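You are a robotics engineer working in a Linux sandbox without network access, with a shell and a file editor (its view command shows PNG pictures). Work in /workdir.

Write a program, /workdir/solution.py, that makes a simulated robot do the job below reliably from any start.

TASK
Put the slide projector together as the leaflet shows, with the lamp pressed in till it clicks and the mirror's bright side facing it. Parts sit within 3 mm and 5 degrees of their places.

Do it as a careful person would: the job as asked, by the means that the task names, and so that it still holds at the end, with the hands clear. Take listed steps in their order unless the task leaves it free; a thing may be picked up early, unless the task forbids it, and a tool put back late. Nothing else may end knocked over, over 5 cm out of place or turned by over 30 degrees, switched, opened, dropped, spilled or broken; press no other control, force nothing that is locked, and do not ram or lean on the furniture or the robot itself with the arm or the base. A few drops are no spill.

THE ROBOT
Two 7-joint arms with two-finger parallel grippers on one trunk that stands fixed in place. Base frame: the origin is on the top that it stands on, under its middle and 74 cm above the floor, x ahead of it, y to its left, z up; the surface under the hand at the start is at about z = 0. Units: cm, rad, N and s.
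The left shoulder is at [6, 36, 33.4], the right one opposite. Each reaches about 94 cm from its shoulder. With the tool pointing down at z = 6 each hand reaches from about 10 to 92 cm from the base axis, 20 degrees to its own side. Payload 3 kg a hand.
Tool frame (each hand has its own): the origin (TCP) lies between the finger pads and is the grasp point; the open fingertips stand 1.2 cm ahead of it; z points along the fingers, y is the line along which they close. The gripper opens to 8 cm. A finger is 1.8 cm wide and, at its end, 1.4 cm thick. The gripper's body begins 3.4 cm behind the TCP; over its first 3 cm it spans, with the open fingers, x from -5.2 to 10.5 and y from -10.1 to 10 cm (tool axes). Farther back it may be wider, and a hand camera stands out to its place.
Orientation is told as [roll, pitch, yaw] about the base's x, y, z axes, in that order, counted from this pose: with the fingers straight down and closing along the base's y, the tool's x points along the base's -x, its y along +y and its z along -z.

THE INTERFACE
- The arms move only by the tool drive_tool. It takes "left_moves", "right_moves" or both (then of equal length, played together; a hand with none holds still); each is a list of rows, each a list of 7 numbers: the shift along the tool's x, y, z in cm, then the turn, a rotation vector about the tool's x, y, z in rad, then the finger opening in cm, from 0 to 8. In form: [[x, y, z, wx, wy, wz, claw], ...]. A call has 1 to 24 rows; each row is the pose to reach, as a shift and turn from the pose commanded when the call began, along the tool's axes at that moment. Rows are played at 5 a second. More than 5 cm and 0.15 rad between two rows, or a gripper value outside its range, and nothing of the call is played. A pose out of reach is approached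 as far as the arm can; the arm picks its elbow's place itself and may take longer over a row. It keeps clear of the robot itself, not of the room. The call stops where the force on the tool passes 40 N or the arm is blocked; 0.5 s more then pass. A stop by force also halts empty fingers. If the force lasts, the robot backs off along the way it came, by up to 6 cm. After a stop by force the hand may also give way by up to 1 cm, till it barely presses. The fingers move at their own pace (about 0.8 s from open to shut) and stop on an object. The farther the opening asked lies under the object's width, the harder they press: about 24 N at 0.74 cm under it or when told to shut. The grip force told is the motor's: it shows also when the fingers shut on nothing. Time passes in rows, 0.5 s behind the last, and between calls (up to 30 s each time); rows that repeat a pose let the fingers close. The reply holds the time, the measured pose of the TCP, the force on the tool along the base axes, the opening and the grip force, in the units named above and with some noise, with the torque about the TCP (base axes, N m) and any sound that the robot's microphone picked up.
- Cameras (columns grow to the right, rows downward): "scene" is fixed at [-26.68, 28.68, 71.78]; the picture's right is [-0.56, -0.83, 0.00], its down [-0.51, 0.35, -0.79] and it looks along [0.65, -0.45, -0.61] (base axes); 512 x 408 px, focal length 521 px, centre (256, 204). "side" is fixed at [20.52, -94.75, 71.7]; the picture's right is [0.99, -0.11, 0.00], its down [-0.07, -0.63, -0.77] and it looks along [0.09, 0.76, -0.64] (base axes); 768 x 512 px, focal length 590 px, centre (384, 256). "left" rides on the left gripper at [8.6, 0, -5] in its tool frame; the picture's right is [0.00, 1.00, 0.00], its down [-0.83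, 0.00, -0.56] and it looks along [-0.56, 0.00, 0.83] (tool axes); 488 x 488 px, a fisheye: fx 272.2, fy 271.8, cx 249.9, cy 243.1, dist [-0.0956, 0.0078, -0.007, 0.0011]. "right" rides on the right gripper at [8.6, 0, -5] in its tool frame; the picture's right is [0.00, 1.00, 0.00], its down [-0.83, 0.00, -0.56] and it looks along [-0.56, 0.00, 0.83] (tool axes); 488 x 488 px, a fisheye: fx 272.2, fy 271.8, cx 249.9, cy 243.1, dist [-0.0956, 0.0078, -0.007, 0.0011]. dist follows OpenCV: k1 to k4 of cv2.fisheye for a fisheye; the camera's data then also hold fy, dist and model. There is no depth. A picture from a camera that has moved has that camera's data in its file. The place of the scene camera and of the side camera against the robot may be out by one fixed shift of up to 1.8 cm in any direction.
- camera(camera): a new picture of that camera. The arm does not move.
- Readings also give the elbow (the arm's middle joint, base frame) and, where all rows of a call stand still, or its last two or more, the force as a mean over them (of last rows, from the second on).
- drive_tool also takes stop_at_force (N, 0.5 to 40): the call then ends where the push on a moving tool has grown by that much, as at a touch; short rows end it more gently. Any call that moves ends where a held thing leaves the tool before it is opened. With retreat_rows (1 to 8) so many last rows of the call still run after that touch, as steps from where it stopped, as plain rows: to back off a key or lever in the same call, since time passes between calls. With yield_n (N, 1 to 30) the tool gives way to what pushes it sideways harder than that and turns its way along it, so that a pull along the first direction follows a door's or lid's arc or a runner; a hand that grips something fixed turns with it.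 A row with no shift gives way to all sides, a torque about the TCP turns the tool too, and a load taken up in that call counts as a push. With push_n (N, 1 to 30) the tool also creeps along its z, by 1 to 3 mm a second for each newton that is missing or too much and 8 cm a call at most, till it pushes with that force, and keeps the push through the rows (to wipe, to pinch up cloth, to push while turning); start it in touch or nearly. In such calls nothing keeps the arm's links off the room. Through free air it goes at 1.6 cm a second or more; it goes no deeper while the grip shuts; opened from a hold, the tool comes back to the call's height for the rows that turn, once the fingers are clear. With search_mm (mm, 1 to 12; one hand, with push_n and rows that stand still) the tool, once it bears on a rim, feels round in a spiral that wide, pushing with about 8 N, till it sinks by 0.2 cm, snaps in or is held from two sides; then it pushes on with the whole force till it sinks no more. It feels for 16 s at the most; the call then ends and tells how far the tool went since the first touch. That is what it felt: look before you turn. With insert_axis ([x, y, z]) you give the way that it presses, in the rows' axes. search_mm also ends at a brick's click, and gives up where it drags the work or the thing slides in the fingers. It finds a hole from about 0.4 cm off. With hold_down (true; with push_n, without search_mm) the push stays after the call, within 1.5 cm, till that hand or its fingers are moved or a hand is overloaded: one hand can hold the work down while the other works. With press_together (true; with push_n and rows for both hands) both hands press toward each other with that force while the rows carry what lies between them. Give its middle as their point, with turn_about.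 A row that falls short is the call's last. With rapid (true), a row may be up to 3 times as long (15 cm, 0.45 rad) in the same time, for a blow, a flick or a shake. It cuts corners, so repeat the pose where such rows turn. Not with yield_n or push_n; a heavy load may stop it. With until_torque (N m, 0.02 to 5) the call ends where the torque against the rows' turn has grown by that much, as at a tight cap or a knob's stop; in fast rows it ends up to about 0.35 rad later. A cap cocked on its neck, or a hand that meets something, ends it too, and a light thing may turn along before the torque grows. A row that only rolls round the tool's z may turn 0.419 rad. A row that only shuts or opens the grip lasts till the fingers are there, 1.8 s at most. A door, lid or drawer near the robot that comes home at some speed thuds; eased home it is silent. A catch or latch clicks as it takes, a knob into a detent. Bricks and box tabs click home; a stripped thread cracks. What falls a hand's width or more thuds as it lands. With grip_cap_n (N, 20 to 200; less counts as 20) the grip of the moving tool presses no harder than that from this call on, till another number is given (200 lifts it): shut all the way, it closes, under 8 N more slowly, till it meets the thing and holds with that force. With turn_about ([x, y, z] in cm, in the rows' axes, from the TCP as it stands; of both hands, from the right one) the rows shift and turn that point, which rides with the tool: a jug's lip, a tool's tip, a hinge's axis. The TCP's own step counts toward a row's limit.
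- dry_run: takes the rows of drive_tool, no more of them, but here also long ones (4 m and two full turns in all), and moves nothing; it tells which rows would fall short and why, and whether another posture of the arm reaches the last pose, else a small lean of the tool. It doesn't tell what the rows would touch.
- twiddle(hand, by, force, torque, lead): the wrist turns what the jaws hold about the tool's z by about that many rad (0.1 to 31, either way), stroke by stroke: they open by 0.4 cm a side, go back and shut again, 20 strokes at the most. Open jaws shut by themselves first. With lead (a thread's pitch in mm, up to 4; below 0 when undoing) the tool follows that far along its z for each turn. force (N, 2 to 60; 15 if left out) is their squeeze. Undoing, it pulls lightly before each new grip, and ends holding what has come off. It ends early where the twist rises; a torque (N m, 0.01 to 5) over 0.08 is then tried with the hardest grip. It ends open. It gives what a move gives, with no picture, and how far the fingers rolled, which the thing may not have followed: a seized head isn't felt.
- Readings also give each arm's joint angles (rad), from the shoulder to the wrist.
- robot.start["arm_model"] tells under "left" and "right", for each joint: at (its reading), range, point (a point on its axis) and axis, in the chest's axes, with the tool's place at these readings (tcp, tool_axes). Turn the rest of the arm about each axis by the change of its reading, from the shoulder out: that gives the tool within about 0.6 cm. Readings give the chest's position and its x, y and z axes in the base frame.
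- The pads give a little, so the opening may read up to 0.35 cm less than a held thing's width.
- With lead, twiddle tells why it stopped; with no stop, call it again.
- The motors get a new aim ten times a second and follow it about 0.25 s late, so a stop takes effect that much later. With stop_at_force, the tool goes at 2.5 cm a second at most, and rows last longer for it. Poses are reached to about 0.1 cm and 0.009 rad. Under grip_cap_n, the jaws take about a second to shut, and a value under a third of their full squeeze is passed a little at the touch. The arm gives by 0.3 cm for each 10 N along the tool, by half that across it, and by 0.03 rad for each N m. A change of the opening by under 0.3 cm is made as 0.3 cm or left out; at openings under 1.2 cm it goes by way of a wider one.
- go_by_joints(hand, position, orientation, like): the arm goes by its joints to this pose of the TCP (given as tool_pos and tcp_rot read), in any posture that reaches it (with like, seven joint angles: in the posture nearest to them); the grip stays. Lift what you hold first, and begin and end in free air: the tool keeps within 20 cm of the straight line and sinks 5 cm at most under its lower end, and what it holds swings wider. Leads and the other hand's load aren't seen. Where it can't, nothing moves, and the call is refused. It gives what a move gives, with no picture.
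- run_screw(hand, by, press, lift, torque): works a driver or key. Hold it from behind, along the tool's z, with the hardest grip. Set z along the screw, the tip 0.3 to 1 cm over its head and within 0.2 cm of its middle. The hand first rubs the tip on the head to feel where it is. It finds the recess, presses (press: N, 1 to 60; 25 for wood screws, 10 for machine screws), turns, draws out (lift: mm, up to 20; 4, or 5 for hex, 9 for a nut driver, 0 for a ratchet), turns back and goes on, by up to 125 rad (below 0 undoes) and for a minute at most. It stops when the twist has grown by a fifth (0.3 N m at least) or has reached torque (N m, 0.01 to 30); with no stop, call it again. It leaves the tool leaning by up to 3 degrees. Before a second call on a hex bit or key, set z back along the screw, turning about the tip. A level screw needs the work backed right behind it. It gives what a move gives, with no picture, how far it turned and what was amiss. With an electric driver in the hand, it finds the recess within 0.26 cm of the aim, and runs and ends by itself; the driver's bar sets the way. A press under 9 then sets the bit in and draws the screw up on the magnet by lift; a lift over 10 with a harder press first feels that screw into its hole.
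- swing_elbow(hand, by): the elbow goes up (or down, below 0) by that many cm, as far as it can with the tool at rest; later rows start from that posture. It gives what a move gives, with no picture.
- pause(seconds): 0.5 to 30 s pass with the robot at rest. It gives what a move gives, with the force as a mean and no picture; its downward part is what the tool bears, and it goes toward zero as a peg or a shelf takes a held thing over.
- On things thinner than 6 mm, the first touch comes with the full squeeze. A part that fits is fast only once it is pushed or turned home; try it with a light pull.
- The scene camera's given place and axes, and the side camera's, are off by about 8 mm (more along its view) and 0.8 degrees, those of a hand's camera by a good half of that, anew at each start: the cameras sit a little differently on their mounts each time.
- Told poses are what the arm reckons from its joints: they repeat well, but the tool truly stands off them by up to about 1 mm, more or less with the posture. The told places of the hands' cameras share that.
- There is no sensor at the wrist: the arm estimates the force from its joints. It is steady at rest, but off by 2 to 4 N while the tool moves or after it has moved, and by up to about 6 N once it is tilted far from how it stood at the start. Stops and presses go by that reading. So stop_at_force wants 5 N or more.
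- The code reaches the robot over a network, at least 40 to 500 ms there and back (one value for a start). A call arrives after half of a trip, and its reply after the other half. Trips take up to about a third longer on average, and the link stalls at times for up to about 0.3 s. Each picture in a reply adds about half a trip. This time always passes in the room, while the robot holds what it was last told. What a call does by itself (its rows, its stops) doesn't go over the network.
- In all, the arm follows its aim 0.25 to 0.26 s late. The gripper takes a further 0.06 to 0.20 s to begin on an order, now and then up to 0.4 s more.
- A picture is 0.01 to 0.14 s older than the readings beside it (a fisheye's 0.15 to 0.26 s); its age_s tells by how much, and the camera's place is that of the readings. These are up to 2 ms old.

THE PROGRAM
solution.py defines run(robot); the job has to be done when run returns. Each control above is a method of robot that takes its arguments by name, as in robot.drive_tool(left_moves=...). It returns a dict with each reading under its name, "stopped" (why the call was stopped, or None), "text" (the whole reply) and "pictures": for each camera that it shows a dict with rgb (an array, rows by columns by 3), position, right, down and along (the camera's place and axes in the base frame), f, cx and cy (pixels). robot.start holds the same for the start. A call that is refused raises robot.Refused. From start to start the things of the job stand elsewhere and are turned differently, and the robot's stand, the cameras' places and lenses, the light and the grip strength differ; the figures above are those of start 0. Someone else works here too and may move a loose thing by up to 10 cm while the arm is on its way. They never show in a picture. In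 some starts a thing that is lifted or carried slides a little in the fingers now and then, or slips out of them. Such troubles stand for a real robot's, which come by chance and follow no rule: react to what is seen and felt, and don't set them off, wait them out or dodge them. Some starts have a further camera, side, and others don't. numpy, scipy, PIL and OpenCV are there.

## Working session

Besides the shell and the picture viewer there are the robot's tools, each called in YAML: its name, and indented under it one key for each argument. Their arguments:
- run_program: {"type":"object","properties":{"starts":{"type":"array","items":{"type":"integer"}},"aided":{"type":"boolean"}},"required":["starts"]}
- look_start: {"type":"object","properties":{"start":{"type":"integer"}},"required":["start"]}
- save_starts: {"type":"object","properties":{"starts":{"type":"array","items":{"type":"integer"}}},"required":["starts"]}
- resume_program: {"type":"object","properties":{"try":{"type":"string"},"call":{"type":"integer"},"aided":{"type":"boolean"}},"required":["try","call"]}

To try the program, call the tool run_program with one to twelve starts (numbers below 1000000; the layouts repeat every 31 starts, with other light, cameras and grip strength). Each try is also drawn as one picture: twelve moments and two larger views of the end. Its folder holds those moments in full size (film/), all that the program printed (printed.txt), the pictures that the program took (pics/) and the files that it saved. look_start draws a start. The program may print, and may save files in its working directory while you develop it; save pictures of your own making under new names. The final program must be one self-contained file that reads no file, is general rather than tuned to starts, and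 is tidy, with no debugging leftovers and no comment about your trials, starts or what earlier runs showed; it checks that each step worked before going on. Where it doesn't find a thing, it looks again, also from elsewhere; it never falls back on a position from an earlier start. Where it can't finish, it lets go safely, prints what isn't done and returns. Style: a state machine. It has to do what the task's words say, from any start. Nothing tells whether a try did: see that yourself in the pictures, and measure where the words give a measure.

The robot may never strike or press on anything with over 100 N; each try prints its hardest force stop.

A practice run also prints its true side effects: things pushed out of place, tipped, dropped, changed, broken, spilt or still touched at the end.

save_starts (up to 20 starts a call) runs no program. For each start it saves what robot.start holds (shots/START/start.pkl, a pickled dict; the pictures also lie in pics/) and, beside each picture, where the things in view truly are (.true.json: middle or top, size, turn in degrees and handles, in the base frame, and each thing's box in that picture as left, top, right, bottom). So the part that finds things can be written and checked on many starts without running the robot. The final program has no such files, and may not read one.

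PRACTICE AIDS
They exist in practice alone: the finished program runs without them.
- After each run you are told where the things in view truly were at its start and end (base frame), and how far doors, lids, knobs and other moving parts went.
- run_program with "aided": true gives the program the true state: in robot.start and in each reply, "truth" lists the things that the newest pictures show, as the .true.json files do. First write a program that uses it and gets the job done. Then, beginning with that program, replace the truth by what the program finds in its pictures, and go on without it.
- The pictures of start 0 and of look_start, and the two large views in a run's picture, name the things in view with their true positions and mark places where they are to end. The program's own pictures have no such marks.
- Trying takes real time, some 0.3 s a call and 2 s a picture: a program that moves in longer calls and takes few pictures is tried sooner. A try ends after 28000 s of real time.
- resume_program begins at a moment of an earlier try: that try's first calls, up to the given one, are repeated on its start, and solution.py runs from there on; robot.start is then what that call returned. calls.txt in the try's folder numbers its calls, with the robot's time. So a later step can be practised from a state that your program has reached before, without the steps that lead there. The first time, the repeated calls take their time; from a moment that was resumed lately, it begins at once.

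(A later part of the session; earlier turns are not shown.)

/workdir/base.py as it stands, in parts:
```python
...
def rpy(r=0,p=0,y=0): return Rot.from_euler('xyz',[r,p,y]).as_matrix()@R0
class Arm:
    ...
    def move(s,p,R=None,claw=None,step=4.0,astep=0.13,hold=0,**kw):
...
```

View /workdir/runs/003_start0/film.png

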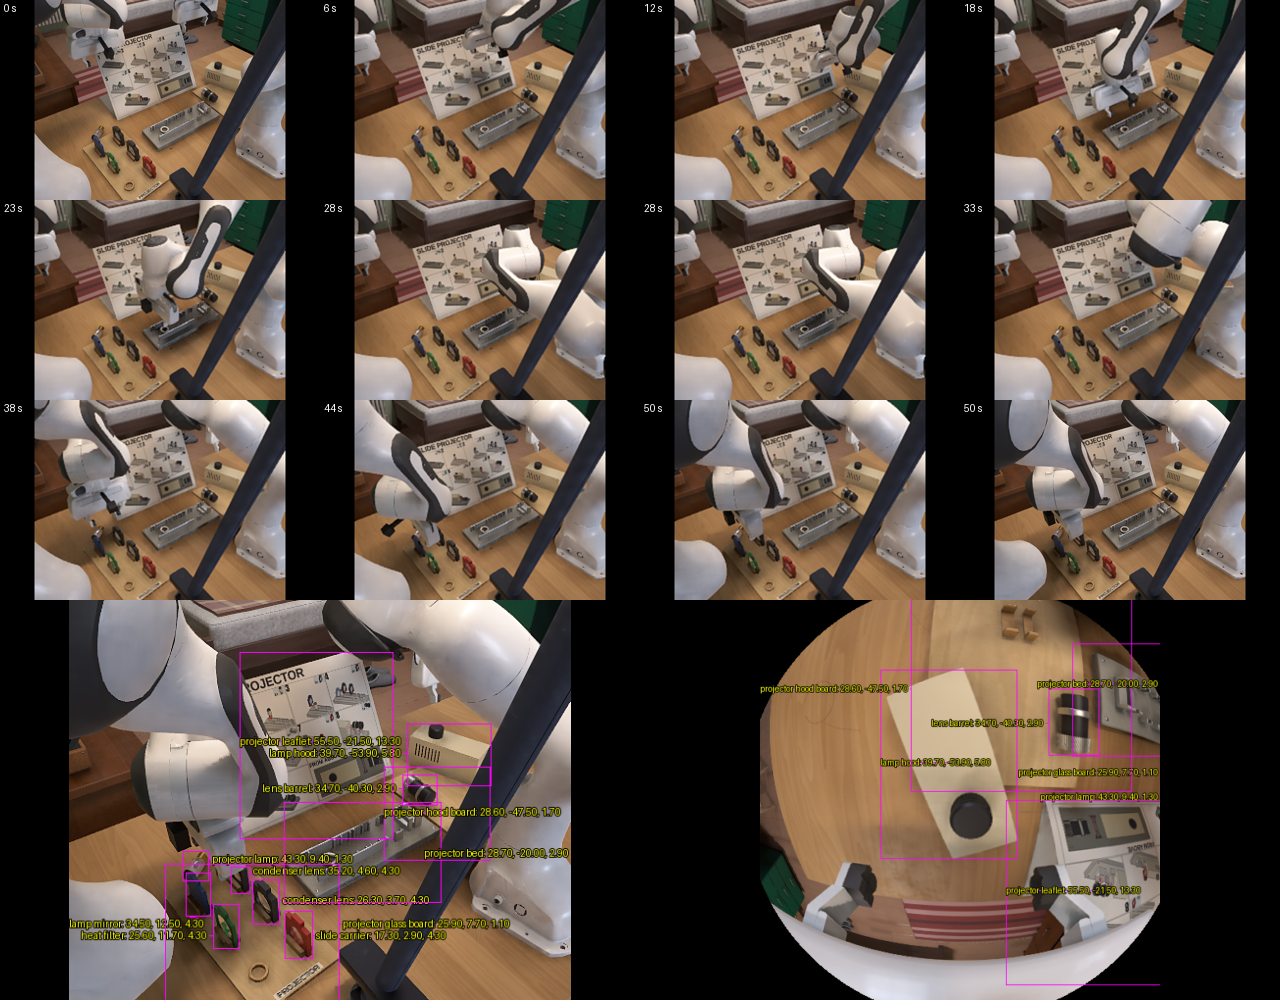

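```bash
cd /workdir; cat > cam.py <<'E'
import numpy as np, cv2, pickle
def load(f):
    r=pickle.load(open(f,'rb'))
    return list(r['pictures'].values())[0]
def axes(c): return np.array([c['right'],c['down'],c['along']],float)
def project(c,P):
    Q=(np.asarray(P,float)-c['position'])@axes(c).T
    if c.get('model')=='fisheye':
        r=np.hypot(Q[...,0],Q[...,1])+1e-9; th=np.arctan2(r,Q[...,2]); k=c['dist']; t2=th*th
        d=th*(1+t2*(k[0]+t2*(k[1]+t2*(k[2]+t2*k[3]))))
        return np.stack([c['f']*d*Q[...,0]/r+c['cx'],c['fy']*d*Q[...,1]/r+c['cy']],-1)
    return np.stack([c['f']*Q[...,0]/Q[...,2]+c['cx'],c['f']*Q[...,1]/Q[...,2]+c['cy']],-1)
def ray(c,uv):
    uv=np.asarray(uv,float)
    x=(uv[...,0]-c['cx'])/c['f']; y=(uv[...,1]-c['cy'])/c.get('fy',c['f'])
    if c.get('model')=='fisheye':
        d=np.hypot(x,y)+1e-9; th=d.copy(); k=c['dist']
        for _ in range(20):
            t2=th*th; th=d/(1+t2*(k[0]+t2*(k[1]+t2*(k[2]+t2*k[3]))))
        v=np.stack([np.sin(th)*x/d,np.sin(th)*y/d,np.cos(th)],-1)
    else:
        v=np.stack([x,y,np.ones_like(x)],-1); v/=np.linalg.norm(v,axis=-1,keepdims=True)
    return v@axes(c)
def rectify(c,o,u,v,w,h,res):
    a,b=np.meshgrid((np.arange(int(w*res))+.5)/res,(np.arange(int(h*res))+.5)/res)
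    P=np.array(o)+a[...,None]*np.array(u)+b[...,None]*np.array(v)
    m=project(c,P).astype(np.float32)
    return cv2.remap(c['rgb'],m[...,0],m[...,1],cv2.INTER_CUBIC)
def pinhole(c,target,fov,size=700,up=(0,0,1)):
    a=np.array(target,float)-c['position']; a/=np.linalg.norm(a)
    r=np.cross(a,up); r/=np.linalg.norm(r); d=np.cross(a,r)
    f=size/2/np.tan(np.radians(fov/2))
    x,y=np.meshgrid(np.arange(size)-size/2,np.arange(size)-size/2)
    P=c['position']+a+x[...,None]/f*r+y[...,None]/f*d
    m=project(c,P).astype(np.float32)
    return cv2.remap(c['rgb'],m[...,0],m[...,1],cv2.INTER_CUBIC)
def save(f,im): cv2.imwrite(f,np.ascontiguousarray(im[...,::-1]))
def grid(ims,n):
    h=max(i.shape[0] for i in ims); w=max(i.shape[1] for i in ims)
    M=np.zeros(((len(ims)+n-1)//n*h,n*w,3),np.uint8)
    for k,i in enumerate(ims): M[k//n*h:k//n*h+i.shape[0],k%n*w:k%n*w+i.shape[1]]=i
    return M
E
python3 -c "
from cam import *
D='runs/003_start0/'
v=np.array([-13.5,0,-26.5]); v/=np.linalg.norm(v)
ims=[]
for k in (2,1,0):
    c=load(D+f'leaf{k}.pkl'); y=[-35,-22,-9][k]
    ims.append(rectify(c,np.array([59.3,y+10,26.5]),[0,-1,0],v,20,16,34))
for k in (3,4,5):
    c=load(D+f'leaf{k}.pkl'); y=[-9,-22,-35][k-3]
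    ims.append(rectify(c,np.array([59.3,y+10,26.5])+v*14,[0,-1,0],v,20,16,34))
save('view/a.png',grid(ims,3))
"
```

```text
(no output)
```

View /workdir/view/a.png

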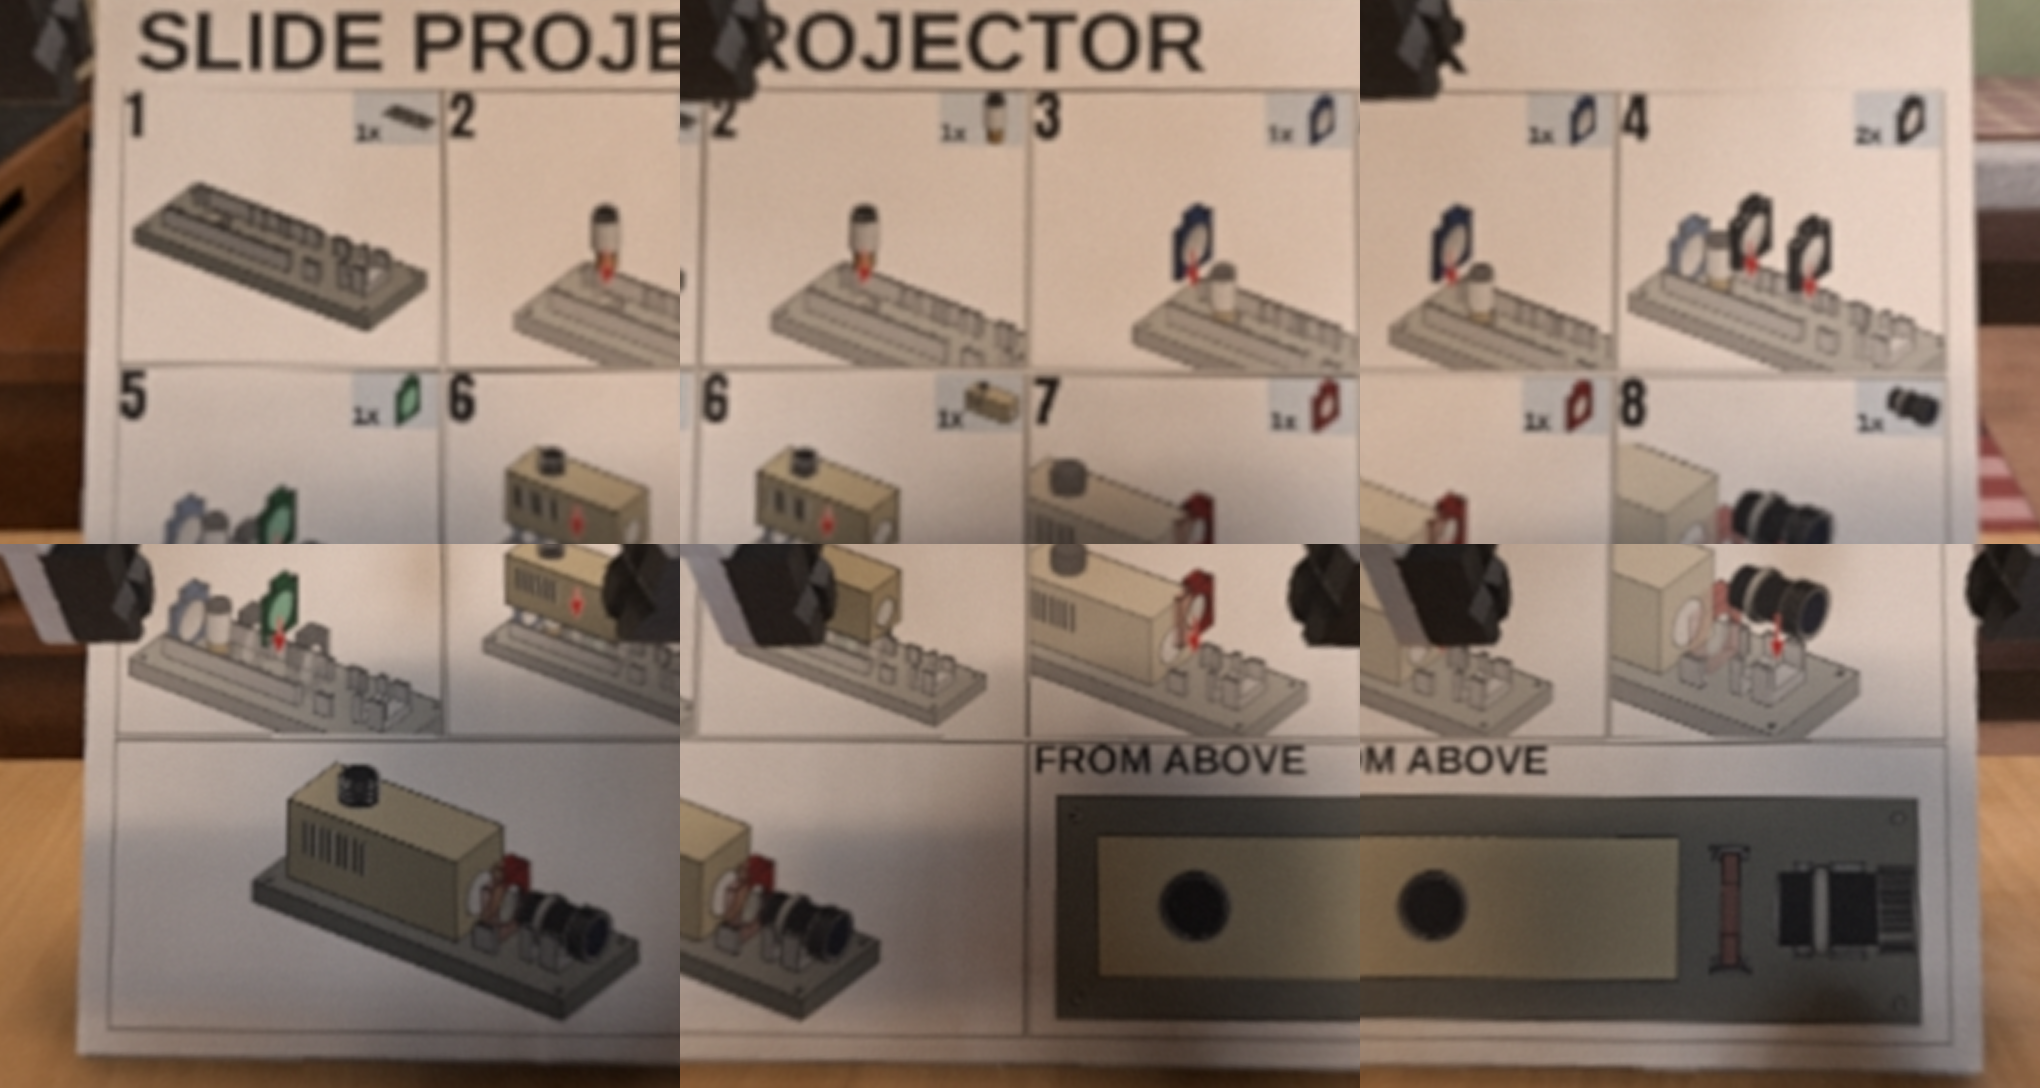

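```bash
cd /workdir; python3 -c "
from cam import *
D='runs/003_start0/'
ims=[]
for k in (0,1,2,3,4,5):
    c=load(D+f'bed{k}.pkl')
    ims.append(cv2.resize(c['rgb'][::-1,::-1][100:],None,fx=1.4,fy=1.4,interpolation=cv2.INTER_CUBIC))
save('view/a.png',grid(ims,3))
ims=[]
for n,t,f in (('bar0',[34.7,-40.3,2.9],40),('hood0',[39.7,-53.9,5.8],80),('lamp0',[43.3,9.4,1.3],40),('gb1',[30,4,4],80),('gb2',[30,12,4],80),('gb3',[32,10,4],80)):
    c=load(D+f'{n}.pkl')
    ims.append(pinhole(c,t,f,600))
save('view/b.png',grid(ims,3))
"
```

```text
(no output)
```

View /workdir/view/a.png

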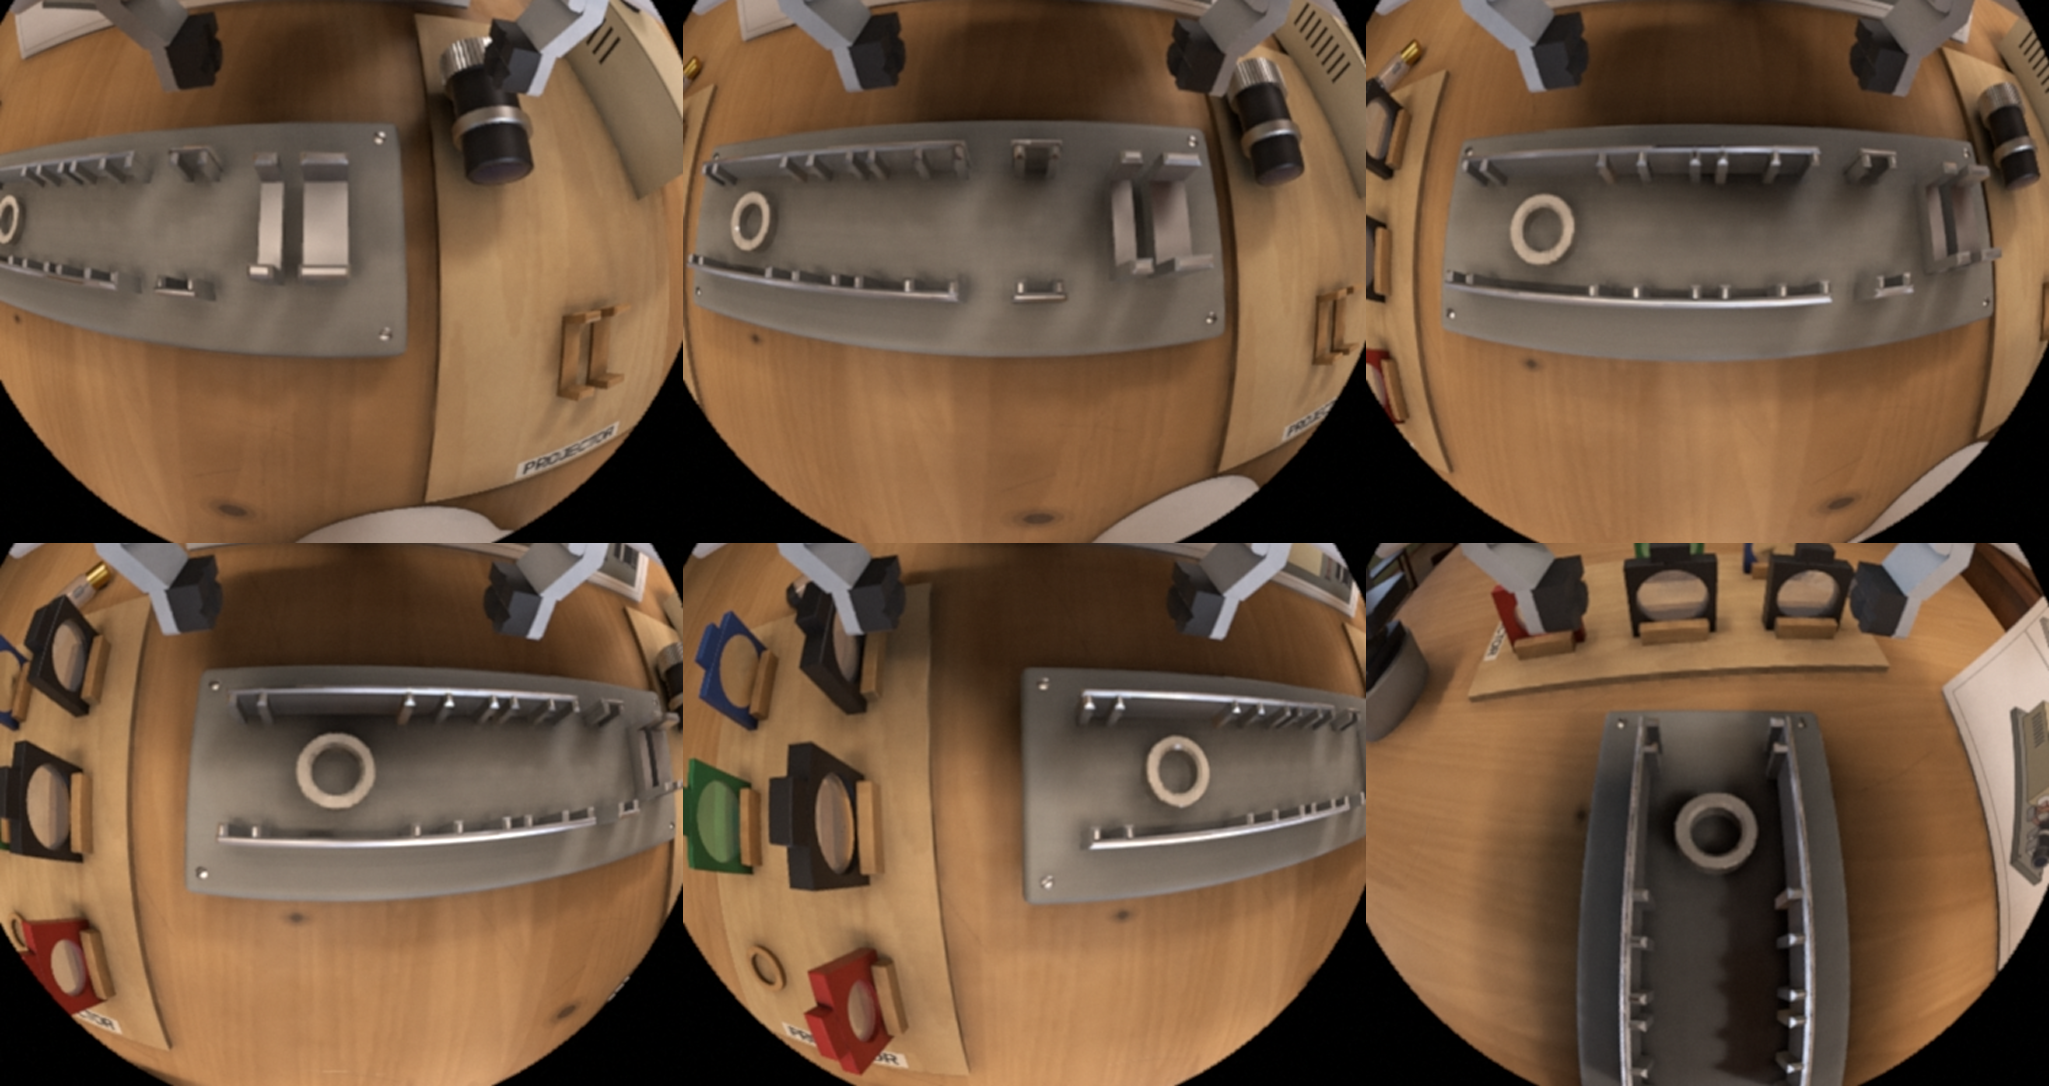

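View /workdir/view/b.png

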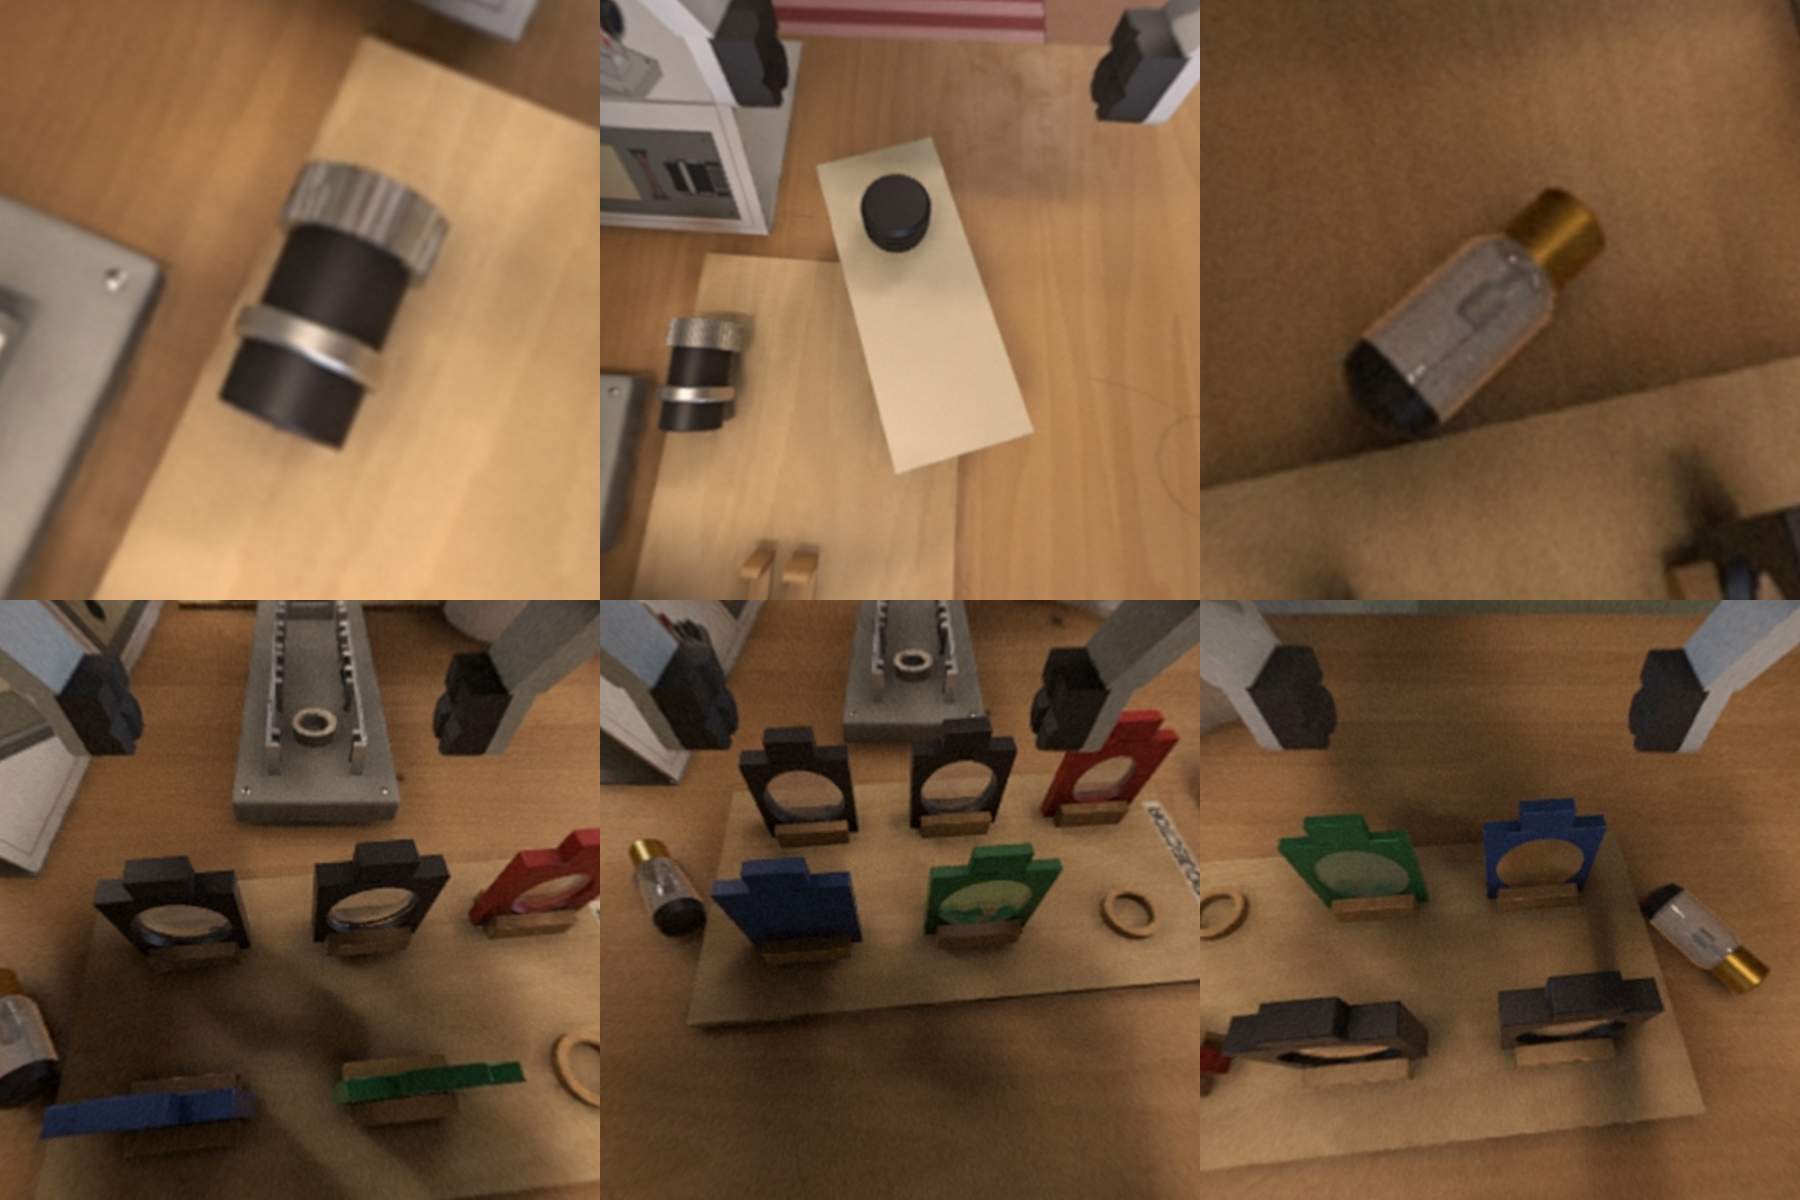

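```bash
cd /workdir; cat > kin0.py <<'E'
import numpy as np, pickle, glob
from base import *
DH=[(0,33.3,0),(0,0,-90),(0,31.6,90),(8.25,0,90),(-8.25,38.4,-90),(0,0,90),(8.8,20.7,90)]
def fk(side,q):
    s=-1 if side=='left' else 1
    th=[s*q[0],q[1],s*q[2],-q[3],s*q[4],np.pi-q[5],s*q[6]]
    T=np.eye(4); T[:3,3]=[6,-36*s,0.1]; out=[]
    for (a,d,al),t in zip(DH,th):
        ca,sa=np.cos(np.radians(al)),np.sin(np.radians(al)); c,sn=np.cos(t),np.sin(t)
        T=T@np.array([[c,-sn,0,a],[sn*ca,c*ca,-sa,-sa*d],[sn*sa,c*sa,ca,ca*d],[0,0,0,1]]); out.append(T)
    return out
if __name__=='__main__':
  for s in range(0,40,5):
    r=pickle.load(open(f'shots/{s}/start.pkl','rb'))
    for side in('left','right'):
        T=fk(side,r[side+'_joint angles'])
        R=rpy(*r[side+'_tcp_rot'])
        print(side,(T[-1][:3,3]-r[side+'_tool_pos']).round(2),(T[3][:3,3]-r[side+'_elbow']).round(2),Rot.from_matrix(T[-1][:3,:3].T@R).as_rotvec().round(3), r['chest axes'][0], r['arm_model'][side]['point'][0])
E
python3 kin0.py; python3 -c "
import pickle
r=pickle.load(open('/workdir/runs/003_start0/bed0.pkl','rb')); print(r.keys()); print(r['truth'])"
```

```text
left [-0.    0.   -0.02] [-0.02 -0.03  0.05] [1.000e-03 2.000e-03 3.141e+00] [1.0, 0.0, 0.0] [6.0, 36.0, 0.0]
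right [-0.02 -0.02 -0.01] [ 0.07 -0.02  0.03] [ 1.00e-03 -0.00e+00  3.14e+00] [1.0, 0.0, 0.0] [6.0, -36.0, 0.0]
left [ 0.   -0.03 -0.03] [ 0.05  0.01 -0.05] [3.000e-03 1.000e-03 3.141e+00] [1.0, 0.0, 0.0] [6.0, 36.0, 0.0]
right [-0.01 -0.04 -0.03] [0.08 0.05 0.01] [-0.000e+00 -1.000e-03  3.141e+00] [1.0, 0.0, 0.0] [6.0, -36.0, 0.0]
left [ 0.   -0.02  0.01] [-0.01  0.02 -0.06] [-0.000e+00  2.000e-03  3.141e+00] [1.0, 0.0, 0.0] [6.0, 36.0, 0.0]
right [-0.02 -0.03 -0.  ] [0.02 0.04 0.04] [-1.00e-03 -0.00e+00 -3.14e+00] [1.0, 0.0, 0.0] [6.0, -36.0, 0.0]
left [0.01 0.05 0.  ] [0.05 0.06 0.03] [-1.000e-03 -2.000e-03 -3.139e+00] [1.0, -0.0004, 0.0] [6.0, 36.0, 0.0]
right [0.03 0.04 0.04] [ 0.03 -0.01  0.  ] [ 3.00e-03  1.00e-03 -3.14e+00] [1.0, -0.0004, 0.0] [6.0, -36.0, 0.0]
left [0.02 0.05 0.02] [ 0.01 -0.02  0.03] [ 1.00e-03 -2.00e-03 -3.14e+00] [1.0, 0.0, 0.0] [6.0, 36.0, 0.0]
right [ 0.01 -0.08  0.09] [ 0.02  0.02 -0.04] [-2.000e-03 -3.000e-03  3.141e+00] [1.0, 0.0, 0.0] [6.0, -36.0, 0.0]
left [0.04 0.06 0.02] [0.03 0.   0.01] [ 1.000e-03  1.000e-03 -3.141e+00] [1.0, 0.0, 0.0] [6.0, 36.0, 0.0]
right [0.02 0.04 0.03] [-0.07  0.04 -0.05] [-1.00e-03  1.00e-03 -3.14e+00] [1.0, 0.0, 0.0] [6.0, -36.0, 0.0]
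left [-0.02 -0.02 -0.  ] [ 0.    0.03 -0.01] [ 0.00e+00 -1.00e-03 -3.14e+00] [1.0, 0.0, 0.0] [6.0, 36.0, 0.0]
right [ 0.02  0.07 -0.02] [-0.03  0.04 -0.  ] [ 0.000e+00 -1.000e-03  3.141e+00] [1.0, 0.0, 0.0] [6.0, -36.0, 0.0]
left [-0.   -0.04 -0.03] [ 0.04 -0.01 -0.02] [0.    0.    3.141] [1.0, 0.0, 0.0] [6.0, 36.0, 0.0]
right [ 0.    0.02 -0.01] [-0.05  0.01  0.01] [ 1.000e-03 -1.000e-03  3.141e+00] [1.0, 0.0, 0.0] [6.0, -36.0, 0.0]
dict_keys(['stopped', 'text', 'taken', 'truth', 'pictures'])
[{'name': 'lamp mirror', 'centre': [34.5, 12.5, 4.3], 'size': [0.8, 5.6, 7.0], 'yaw': -85.0, 'tilt': 0, 'foot_top_z': [0.8, 7.8]}, {'name': 'condenser lens', 'centre': [35.2, 4.6, 4.3], 'size': [1.2, 5.6, 7.0], 'yaw': -85.0, 'tilt': 0, 'foot_top_z': [0.8, 7.8]}, {'name': 'heat filter', 'centre': [25.6, 11.7, 4.3], 'size': [0.6, 5.6, 7.0], 'yaw': -85.0, 'tilt': 0, 'foot_top_z': [0.8, 7.8]}, {'name': 'condenser lens', 'centre': [26.3, 3.7, 4.3], 'size': [1.2, 5.6, 7.0], 'yaw': -85.0, 'tilt': 0, 'foot_top_z': [0.8, 7.8]}, {'name': 'slide carrier', 'centre': [17.3, 2.9, 4.3], 'size': [0.9, 5.6, 7.0], 'yaw': -85.0, 'tilt': 0, 'foot_top_z': [0.8, 7.8]}, {'name': 'lens barrel', 'centre': [34.7, -40.3, 2.9], 'size': [6.8, 4.3, 4.3], 'yaw': 0.0, 'tilt': 1, 'foot_top_z': [0.7, 5.1]}, {'name': 'lamp hood', 'centre': [39.7, -53.9, 5.8], 'size': [17.1, 7.0, 10.1], 'yaw': -161.0, 'tilt': 0, 'foot_top_z': [0.8, 10.9]}, {'name': 'projector lamp', 'centre': [43.3, 9.4, 1.3], 'size': [2.6, 2.6, 6.7], 'yaw': -129.0, 'tilt': 90, 'foot_top_z': [0.0, 2.6]}, {'name': 'projector bed', 'centre': [28.7, -20.0, 2.9], 'size': [31.0, 11.0, 5.7], 'yaw': -90.0, 'tilt': 0, 'foot_top_z': [0.0, 5.7]}, {'name': 'projector hood board', 'centre': [28.6, -47.5, 1.7], 'size': [20.0, 30.0, 3.4], 'yaw': -91.0, 'tilt': 0,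 'foot_top_z': [0.0, 3.4]}, {'name': 'projector leaflet', 'centre': [55.5, -21.5, 13.3], 'size': [42.0, 19.3, 26.5], 'yaw': -91.0, 'tilt': 0, 'foot_top_z': [0.0, 26.5]}, {'name': 'projector glass board', 'centre': [25.9, 7.7, 1.1], 'size': [16.0, 30.0, 2.2], 'yaw': -85.0, 'tilt': 0, 'foot_top_z': [0.0, 2.2]}]
```

```bash
cd /workdir; cat >> base.py <<'E'
CAMP=np.array([8.6,0,-5.]); CAMA=np.array([[0,1,0],[-.8283,0,-.5603],[-.5603,0,.8283]])
def look(target,dist,yaw,pitch=0,roll=0):
    R=rpy(roll,pitch,yaw)
    return np.array(target,float)-R@(CAMP+dist*CAMA[2]),R
def shot2(robot,arm,tag):
    r=robot.camera(camera=arm.name)
    r=dict(r); r['reading']={k:v for k,v in arm.r.items() if k not in('truth','pictures')}
    pickle.dump(r,open(f'{tag}.pkl','wb'))
E
cat > exp2.py <<'E'
def run(robot):
    L=Arm(robot,'left'); Rr=Arm(robot,'right')
    Rr.move([45,-45,35],rpy())
    k=0
    bx,by=28.7,-20
    L.move([35,0,25],rpy())
    for y,d,yaw,pitch in [(10,15,0,.3),(3,15,0,.3),(-4,15,0,.3),(-11,15,0,.3),(-11,16,0,-.1),(-4,16,0,-.1),(3,16,0,-.1),(10,16,0,-.1),(10,16,-.8,0),(10,15,-1.57,0),(0,15,-1.57,0),(-10,15,-1.57,0),(-10,15,-1.57,.5),(0,15,-1.57,.5),(10,15,-1.57,.5),(10,20,-3.0,.3),(0,20,-3.0,.3),(-10,20,-3.0,.3)]:
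        p,R=look([bx,by+y,3],d,yaw,pitch)
        L.move(p,R); print(L.q); shot2(robot,L,f'bed{k}'); k+=1
    L.move([35,-5,25],rpy(0,0,-1.5))
    L.move([33,-2,22],rpy(0,0,0))
    # gripper views
    Rr.move([36,-35,30],rpy(0,0,0))
    p,R=look([33,-2,26],30,1.57,-.85)
    p,R=look([33,-2,26],26,1.57,-.85)
    Rr.move([36,-30,30],rpy(0,-.4,.8))
    Rr.move(p,R); print(Rr.q)
    k=0
    for yaw,claw in [(0,8),(-.78,8),(-1.57,8),(-1.57,0),(-2.35,3),(-3.14,3),(0,3),(.78,3),(1.57,3)]:
        if k==6: L.move([33,-2,22],rpy(0,0,-1.5))
        L.move([33,-2,22],rpy(0,0,yaw),claw=claw,hold=4); Rr.r=L.r; shot2(robot,Rr,f'grip{k}'); shot2(robot,L,f'own{k}'); k+=1
    print(robot.dry_run(left_moves=[[0,0,5,0,0,0,8],[0,-90,5,0,0,0,8]]))
    r=robot.go_by_joints(hand='left',position=[40,30,20],orientation=[0,0,-1]); print(r['text'])
    r=robot.swing_elbow(hand='left',by=-10); print(r['text'])
E
cat base.py exp2.py > solution.py
```

```text
(no output)
```

run_program:
  starts: [0]
  aided: true

```text
start 0: the program ran to its end; ended at 74 s after 74 calls; force stops 0; side effects: none; picture: runs/004_start0/film.png
truly, at the start (base frame, cm): lamp mirror middle [34.5, 12.5, 4.3], turned -85.0 degrees; condenser lens middle [35.2, 4.6, 4.3], turned -85.0 degrees; heat filter middle [25.6, 11.7, 4.3], turned -85.0 degrees; condenser lens middle [26.3, 3.7, 4.3], turned -85.0 degrees; slide carrier middle [17.3, 2.9, 4.3], turned -85.0 degrees; lens barrel middle [34.7, -40.3, 2.9], turned 0.0 degrees; lamp hood middle [39.7, -53.9, 5.8], turned -161.0 degrees; projector lamp middle [43.3, 9.4, 1.3], turned -129.0 degrees; projector leaflet middle [55.5, -21.5, 13.3], turned -91.0 degrees; projector hood board middle [28.6, -47.5, 1.7], turned -91.0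 degrees; projector glass board middle [25.9, 7.7, 1.1], turned -85.0 degrees; projector bed middle [28.7, -20.0, 2.9], turned -90.0 degrees
truly, at the end (base frame, cm): lamp mirror middle [34.5, 12.5, 4.3], turned -85.0 degrees; condenser lens middle [35.2, 4.6, 4.3], turned -85.0 degrees; heat filter middle [25.6, 11.7, 4.3], turned -85.0 degrees; condenser lens middle [26.3, 3.7, 4.3], turned -85.0 degrees; slide carrier middle [17.3, 2.9, 4.3], turned -85.0 degrees; lens barrel middle [34.7, -40.3, 2.9], turned 0.0 degrees; lamp hood middle [39.7, -53.9, 5.8], turned -161.0 degrees; projector lamp middle [43.3, 9.4, 1.3], turned -129.0 degrees; projector glass board middle [25.9, 7.7, 1.1], turned -85.0 degrees; projector bed middle [28.7, -20.0, 2.9], turned -90.0 degrees; projector leaflet middle [55.5, -21.5, 13.3], turned -91.0 degrees; projector hood board middle [28.6, -47.5, 1.7], turned -91.0 degrees
.0, 2.6]}, {'name': 'projector glass board', 'centre': [25.9, 7.7, 1.1], 'size': [16.0, 30.0, 2.2], 'yaw': -85.0, 'tilt': 0, 'foot_top_z': [0.0, 2.2]}, {'name': 'projector bed', 'centre': [28.7, -20.0, 2.9], 'size': [31.0, 11.0, 5.7], 'yaw': -90.0, 'tilt': 0, 'foot_top_z': [0.0, 5.7]}, {'name': 'projector leaflet', 'centre': [55.5, -21.5, 13.3], 'size': [42.0, 19.3, 26.5], 'yaw': -91.0, 'tilt': 0, 'foot_top_z': [0.0, 26.5]}, {'name': 'projector hood board', 'centre': [28.6, -47.5, 1.7], 'size': [20.0, 30.0, 3.4], 'yaw': -91.0, 'tilt': 0, 'foot_top_z': [0.0, 3.4]}], 'pictures': {}}
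t: 72.5
left_tool_pos: [31.74, 18.34, 15.33]
left_tcp_rot: [0.246, 0.483, 0.088]
left_wrist_force: [-1.0, 1.1, 0.9]
left_torque: [-0.13, -0.15, -0.03]
left_grip_width: 2.99
left_grip_force: 0.1
left_joint angles: [-1.161, 0.443, 1.667, 2.616, -0.353, 1.162, 0.904]
left_elbow: [18.69, 44.5, 62.3]
right_tool_pos: [33.0, -18.36, 32.47]
right_tcp_rot: [0.005, -0.852, 1.566]
right_wrist_force: [0.7, -3.3, 0.2]
right_torque: [0.28, -0.08, 0.02]
right_grip_width: 8.01
right_grip_force: 0.1
right_joint angles: [0.391, -0.866, -0.173, 2.967, 0.867, 0.977, -1.792]
right_elbow: [-10.79, -44.5, 60.11]
the left forearm leant on something, up to 167 N
chest position: [0.01, 0.0, 33.4]
chest axes: [[1.0, 0.0, 0.0], [0.0, 1.0, 0.0], [0.0, 0.0, 1.0]]
hardest press of base, trunk or arm so far: 105 N
stops so far: 1
stopped (left hand): the arm was blocked (forearm on something outside); the commanded pose is now the measured one
t: 74.2
left_tool_pos: [31.78, 18.39, 15.33]
left_tcp_rot: [0.251, 0.48, 0.087]
left_wrist_force: [0.4, 1.1, 0.3]
left_torque: [-0.17, -0.15, -0.09]
left_grip_width: 2.99
left_grip_force: 0.0
left_joint angles: [-1.155, 0.452, 1.663, 2.615, -0.365, 1.168, 0.916]
left_elbow: [18.81, 44.7, 62.19]
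left hand out of reach, approached as far as the arm can: row 1
right_tool_pos: [33.0, -18.36, 32.47]
right_tcp_rot: [0.005, -0.852, 1.566]
right_wrist_force: [0.5, -3.0, 0.5]
right_torque: [0.22, 0.0, 0.05]
right_grip_width: 8.01
right_grip_force: 0.2
right_joint angles: [0.391, -0.866, -0.173, 2.967, 0.867, 0.977, -1.792]
right_elbow: [-10.79, -44.5, 60.11]
the left forearm leant on something, up to 63 N
chest position: [0.01, 0.0, 33.4]
chest axes: [[1.0, 0.0, 0.0], [0.0, 1.0, 0.0], [0.0, 0.0, 1.0]]
hardest press of base, trunk or arm so far: 105 N
stops so far: 2
stopped (left hand): the arm was blocked (forearm on something outside); the commanded pose is now the measured one
```

```bash
cd /workdir; cut -c1-220 runs/004_start0/printed.txt | head -75; tail -5 runs/004_start0/calls.txt; ls runs/004_start0/film
```

```text
right t 1.0 at [ 45.03 -45.03  35.07] err [-0.03  0.03 -0.07] rot err [ 0.     0.    -0.002] F [ 0.6 -0.8  0.6] w 8.01 pics []
left t 2.5 at [34.89 -0.   24.94] err [0.11 0.   0.06] rot err [0.    0.004 0.   ] F [-0.1  0.1  0.1] w 8.01 pics []
left t 4.1 at [ 31.08 -10.    10.03] err [0.   0.   0.01] rot err [-0.006 -0.002 -0.   ] F [-0.7  0.8  0.7] w 8.01 pics []
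[0.749 0.4   0.265 2.187 0.22  0.747 0.829]
left t 5.1 at [ 31.09 -16.97  10.1 ] err [-0.01 -0.03 -0.06] rot err [ 0.002 -0.007 -0.001] F [ 0.4  0.2 -1. ] w 8.01 pics []
[0.815 0.536 0.267 1.962 0.182 0.819 0.923]
left t 6.2 at [ 31.08 -23.98  10.03] err [ 0.   -0.02  0.01] rot err [-0.002  0.003  0.001] F [0.2 1.1 1. ] w 8.01 pics []
[0.899 0.693 0.253 1.691 0.129 0.915 1.019]
left t 7.2 at [ 31.03 -31.03  10.15] err [ 0.05  0.03 -0.11] rot err [-0.002  0.005  0.003] F [-0.2  1.4  1.5] w 8.01 pics []
[0.979 0.885 0.241 1.342 0.094 1.058 1.093]
left t 9.3 at [ 27.6  -31.02  11.26] err [-0.09  0.02 -0.08] rot err [ 0.009 -0.004 -0.002] F [-0.9 -0.3  1.7] w 8.01 pics []
[ 1.047  0.747  0.272  1.583 -0.374  0.827  1.504]
left t 10.3 at [ 27.53 -23.96  11.06] err [-0.02 -0.04  0.12] rot err [ 0.004  0.001 -0.002] F [-1.1  0.  -0.1] w 8.01 pics []
[ 0.984  0.571  0.271  1.897 -0.38   0.686  1.508]
left t 11.3 at [ 27.46 -16.97  11.29] err [ 0.05 -0.03 -0.11] rot err [-0.005  0.001 -0.002] F [-0.6 -0.8  2.2] w 8.01 pics []
[ 0.895  0.419  0.297  2.152 -0.394  0.588  1.497]
left t 12.4 at [ 27.56 -10.03  11.14] err [-0.05  0.03  0.04] rot err [ 0.004 -0.002  0.007] F [-1.9  0.3  0.7] w 8.01 pics []
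[ 0.822  0.279  0.297  2.388 -0.377  0.466  1.436]
left t 14.6 at [28.44 -9.76 11.26] err [ 0.01  0.02 -0.01] rot err [-0.005  0.001 -0.003] F [-0.3 -1.   0.8] w 8.01 pics []
[ 0.597  0.314  0.49   2.354 -0.297  0.532  0.529]
left t 16.5 at [ 28.78 -10.17  10.45] err [-0.08 -0.03 -0.03] rot err [0.    0.    0.001] F [ 0.4  0.  -0.1] w 8.01 pics []
[ 0.471  0.375  0.604  2.332 -0.417  0.536 -0.164]
left t 17.7 at [ 28.67 -20.26  10.33] err [0.03 0.06 0.09] rot err [-0.003 -0.002 -0.005] F [-1.7  0.1  0.2] w 8.01 pics []
[ 0.651  0.59   0.552  1.981 -0.468  0.703 -0.073]
left t 19.1 at [ 28.59 -30.14  10.46] err [ 0.11 -0.06 -0.04] rot err [0.    0.002 0.004] F [-0.5  0.6  2.2] w 8.01 pics []
[ 0.822  0.819  0.513  1.566 -0.483  0.885 -0.065]
left t 20.9 at [ 28.74 -32.9    9.72] err [-0.04 -0.83 -0.3 ] rot err [0.113 0.002 0.002] F [-0.5  0.2  0. ] w 8.01 pics []
[ 1.161  1.307  0.389  0.553 -0.466  1.7   -0.197]
left t 22.5 at [ 28.66 -23.7    9.43] err [ 0.04 -0.03 -0.01] rot err [-0.003 -0.003 -0.002] F [-1.3  1.   1.2] w 8.01 pics []
[ 0.916  0.944  0.487  1.302 -0.506  1.51  -0.075]
left t 23.9 at [ 28.73 -13.78   9.42] err [-0.03  0.05  0.  ] rot err [0.001 0.003 0.   ] F [-1.5  1.   1.4] w 8.01 pics []
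[ 0.738  0.67   0.517  1.806 -0.494  1.283 -0.059]
left t 26.9 at [ 27.77 -10.16  14.81] err [0.01 0.03 0.01] rot err [0.004 0.003 0.001] F [-0.8  0.3  0.2] w 8.01 pics []
[ 0.393  0.262  0.773  2.361 -0.822  0.667 -1.183]
left t 28.3 at [ 27.76 -20.13  14.8 ] err [ 0.02 -0.    0.02] rot err [-0.002 -0.005 -0.001] F [-0.2 -0.2  1.7] w 8.01 pics []
[ 0.579  0.527  0.723  2.004 -0.869  0.878 -1.152]
left t 29.9 at [ 27.8  -30.05  14.73] err [-0.02 -0.08  0.09] rot err [-0.006 -0.008 -0.002] F [-0.3  0.   1.5] w 8.01 pics []
[ 0.728  0.817  0.749  1.576 -0.948  1.101 -1.173]
left t 32.9 at [34.95 -4.99 25.04] err [ 0.05 -0.01 -0.04] rot err [ 0.013  0.009 -0.004] F [-1.   1.4  1.9] w 8.01 pics []
left t 35.9 at [33.06 -2.   21.96] err [-0.06  0.    0.04] rot err [-0.007  0.     0.005] F [-0.3  0.1  0.9] w 8.01 pics []
right t 37.4 at [ 35.98 -34.92  29.9 ] err [ 0.02 -0.08  0.1 ] rot err [ 0.004 -0.002 -0.002] F [-0.6 -1.8  0.7] w 8.01 pics []
right t 39.4 at [ 36.03 -30.    30.06] err [-0.03  0.   -0.06] rot err [0.001 0.003 0.003] F [-0.6 -0.7 -0.6] w 8.01 pics []
right t 41.4 at [ 32.99 -18.35  32.5 ] err [-0.   -0.01 -0.07] rot err [-0.001 -0.003 -0.002] F [ 0.9 -3.8  0.1] w 8.01 pics []
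[ 0.391 -0.866 -0.173  2.967  0.866  0.979 -1.794]
left t 42.9 at [33.03 -2.01 22.07] err [-0.03  0.01 -0.07] rot err [-0.007  0.     0.   ] F [-0.9  0.6  1.2] w 8.01 pics []
left t 45.8 at [32.95 -1.98 21.94] err [ 0.05 -0.02  0.06] rot err [ 0.004 -0.001  0.004] F [-0.9 -0.1  0.8] w 8.01 pics []
left t 48.8 at [32.95 -2.01 22.  ] err [0.05 0.01 0.  ] rot err [ 0.003 -0.004 -0.005] F [-1.3  0.5  1.3] w 8.01 pics []
left t 50.5 at [33.07 -2.01 22.02] err [-0.07  0.01 -0.02] rot err [-0.004  0.002  0.004] F [ 0.4 -0.3  0.5] w 0.0 pics []
left t 53.2 at [33.   -1.94 21.98] err [ 0.   -0.06  0.02] rot err [-0.002  0.002 -0.004] F [ 0.  -0.6 -0.2] w 2.99 pics []
left t 56.1 at [32.95 -2.01 22.05] err [ 0.05  0.01 -0.05] rot err [0.002 0.002 0.003] F [-1.3 -1.5  1.4] w 2.99 pics []
left t 59.4 at [33.03 -2.01 22.01] err [-0.03  0.01 -0.01] rot err [ 0.    -0.002 -0.006] F [0.3 0.7 0.4] w 2.99 pics []
left t 63.2 at [32.99 -2.   22.04] err [ 0.01  0.   -0.04] rot err [-0.002  0.002  0.003] F [-0.8  0.3  0.4] w 2.99 pics []
left t 66.1 at [33.05 -2.   21.92] err [-0.05  0.    0.08] rot err [ 0.003 -0.     0.002] F [-0.2 -0.1  0.6] w 2.99 pics []
left t 69.0 at [32.99 -2.08 22.  ] err [0.01 0.08 0.  ] rot err [-0.002 -0.002 -0.001] F [-0.7  0.5  1.6] w 2.99 pics []
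{'stopped': None, 'text': 'left hand would fall short: row 2 (row 2: the arm is stretched; short by 46.0 cm and 0.0 rad; no clear posture reaches the last pose from here)', 'left hand would fall short': 'row 2 (row 2: th
t: 72.5
left_tool_pos: [31.74, 18.34, 15.33]
left_tcp_rot: [0.246, 0.483, 0.088]
left_wrist_force: [-1.0, 1.1, 0.9]
left_torque: [-0.13, -0.15, -0.03]
left_grip_width: 2.99
left_grip_force: 0.1
left_joint angles: [-1.161, 0.443, 1.667, 2.616, -0.353, 1.162, 0.904]
left_elbow: [18.69, 44.5, 62.3]
right_tool_pos: [33.0, -18.36, 32.47]
right_tcp_rot: [0.005, -0.852, 1.566]
right_wrist_force: [0.7, -3.3, 0.2]
right_torque: [0.28, -0.08, 0.02]
right_grip_width: 8.01
right_grip_force: 0.1
right_joint angles: [0.391, -0.866, -0.173, 2.967, 0.867, 0.977, -1.792]
right_elbow: [-10.79, -44.5, 60.11]
the left forearm leant on something, up to 167 N
chest position: [0.01, 0.0, 33.4]
chest axes: [[1.0, 0.0, 0.0], [0.0, 1.0, 0.0], [0.0, 0.0, 1.0]]
70 69.1 s camera
71 69.1 s camera
72 69.2 s dry_run
73 72.5 s go_by_joints
74 74.2 s swing_elbow
00_0s.png
01_5s.png
02_10s.png
03_23s.png
04_28s.png
05_36s.png
06_41s.png
07_49s.png
08_56s.png
09_69s.png
10_74s.png
11_74s.png
```

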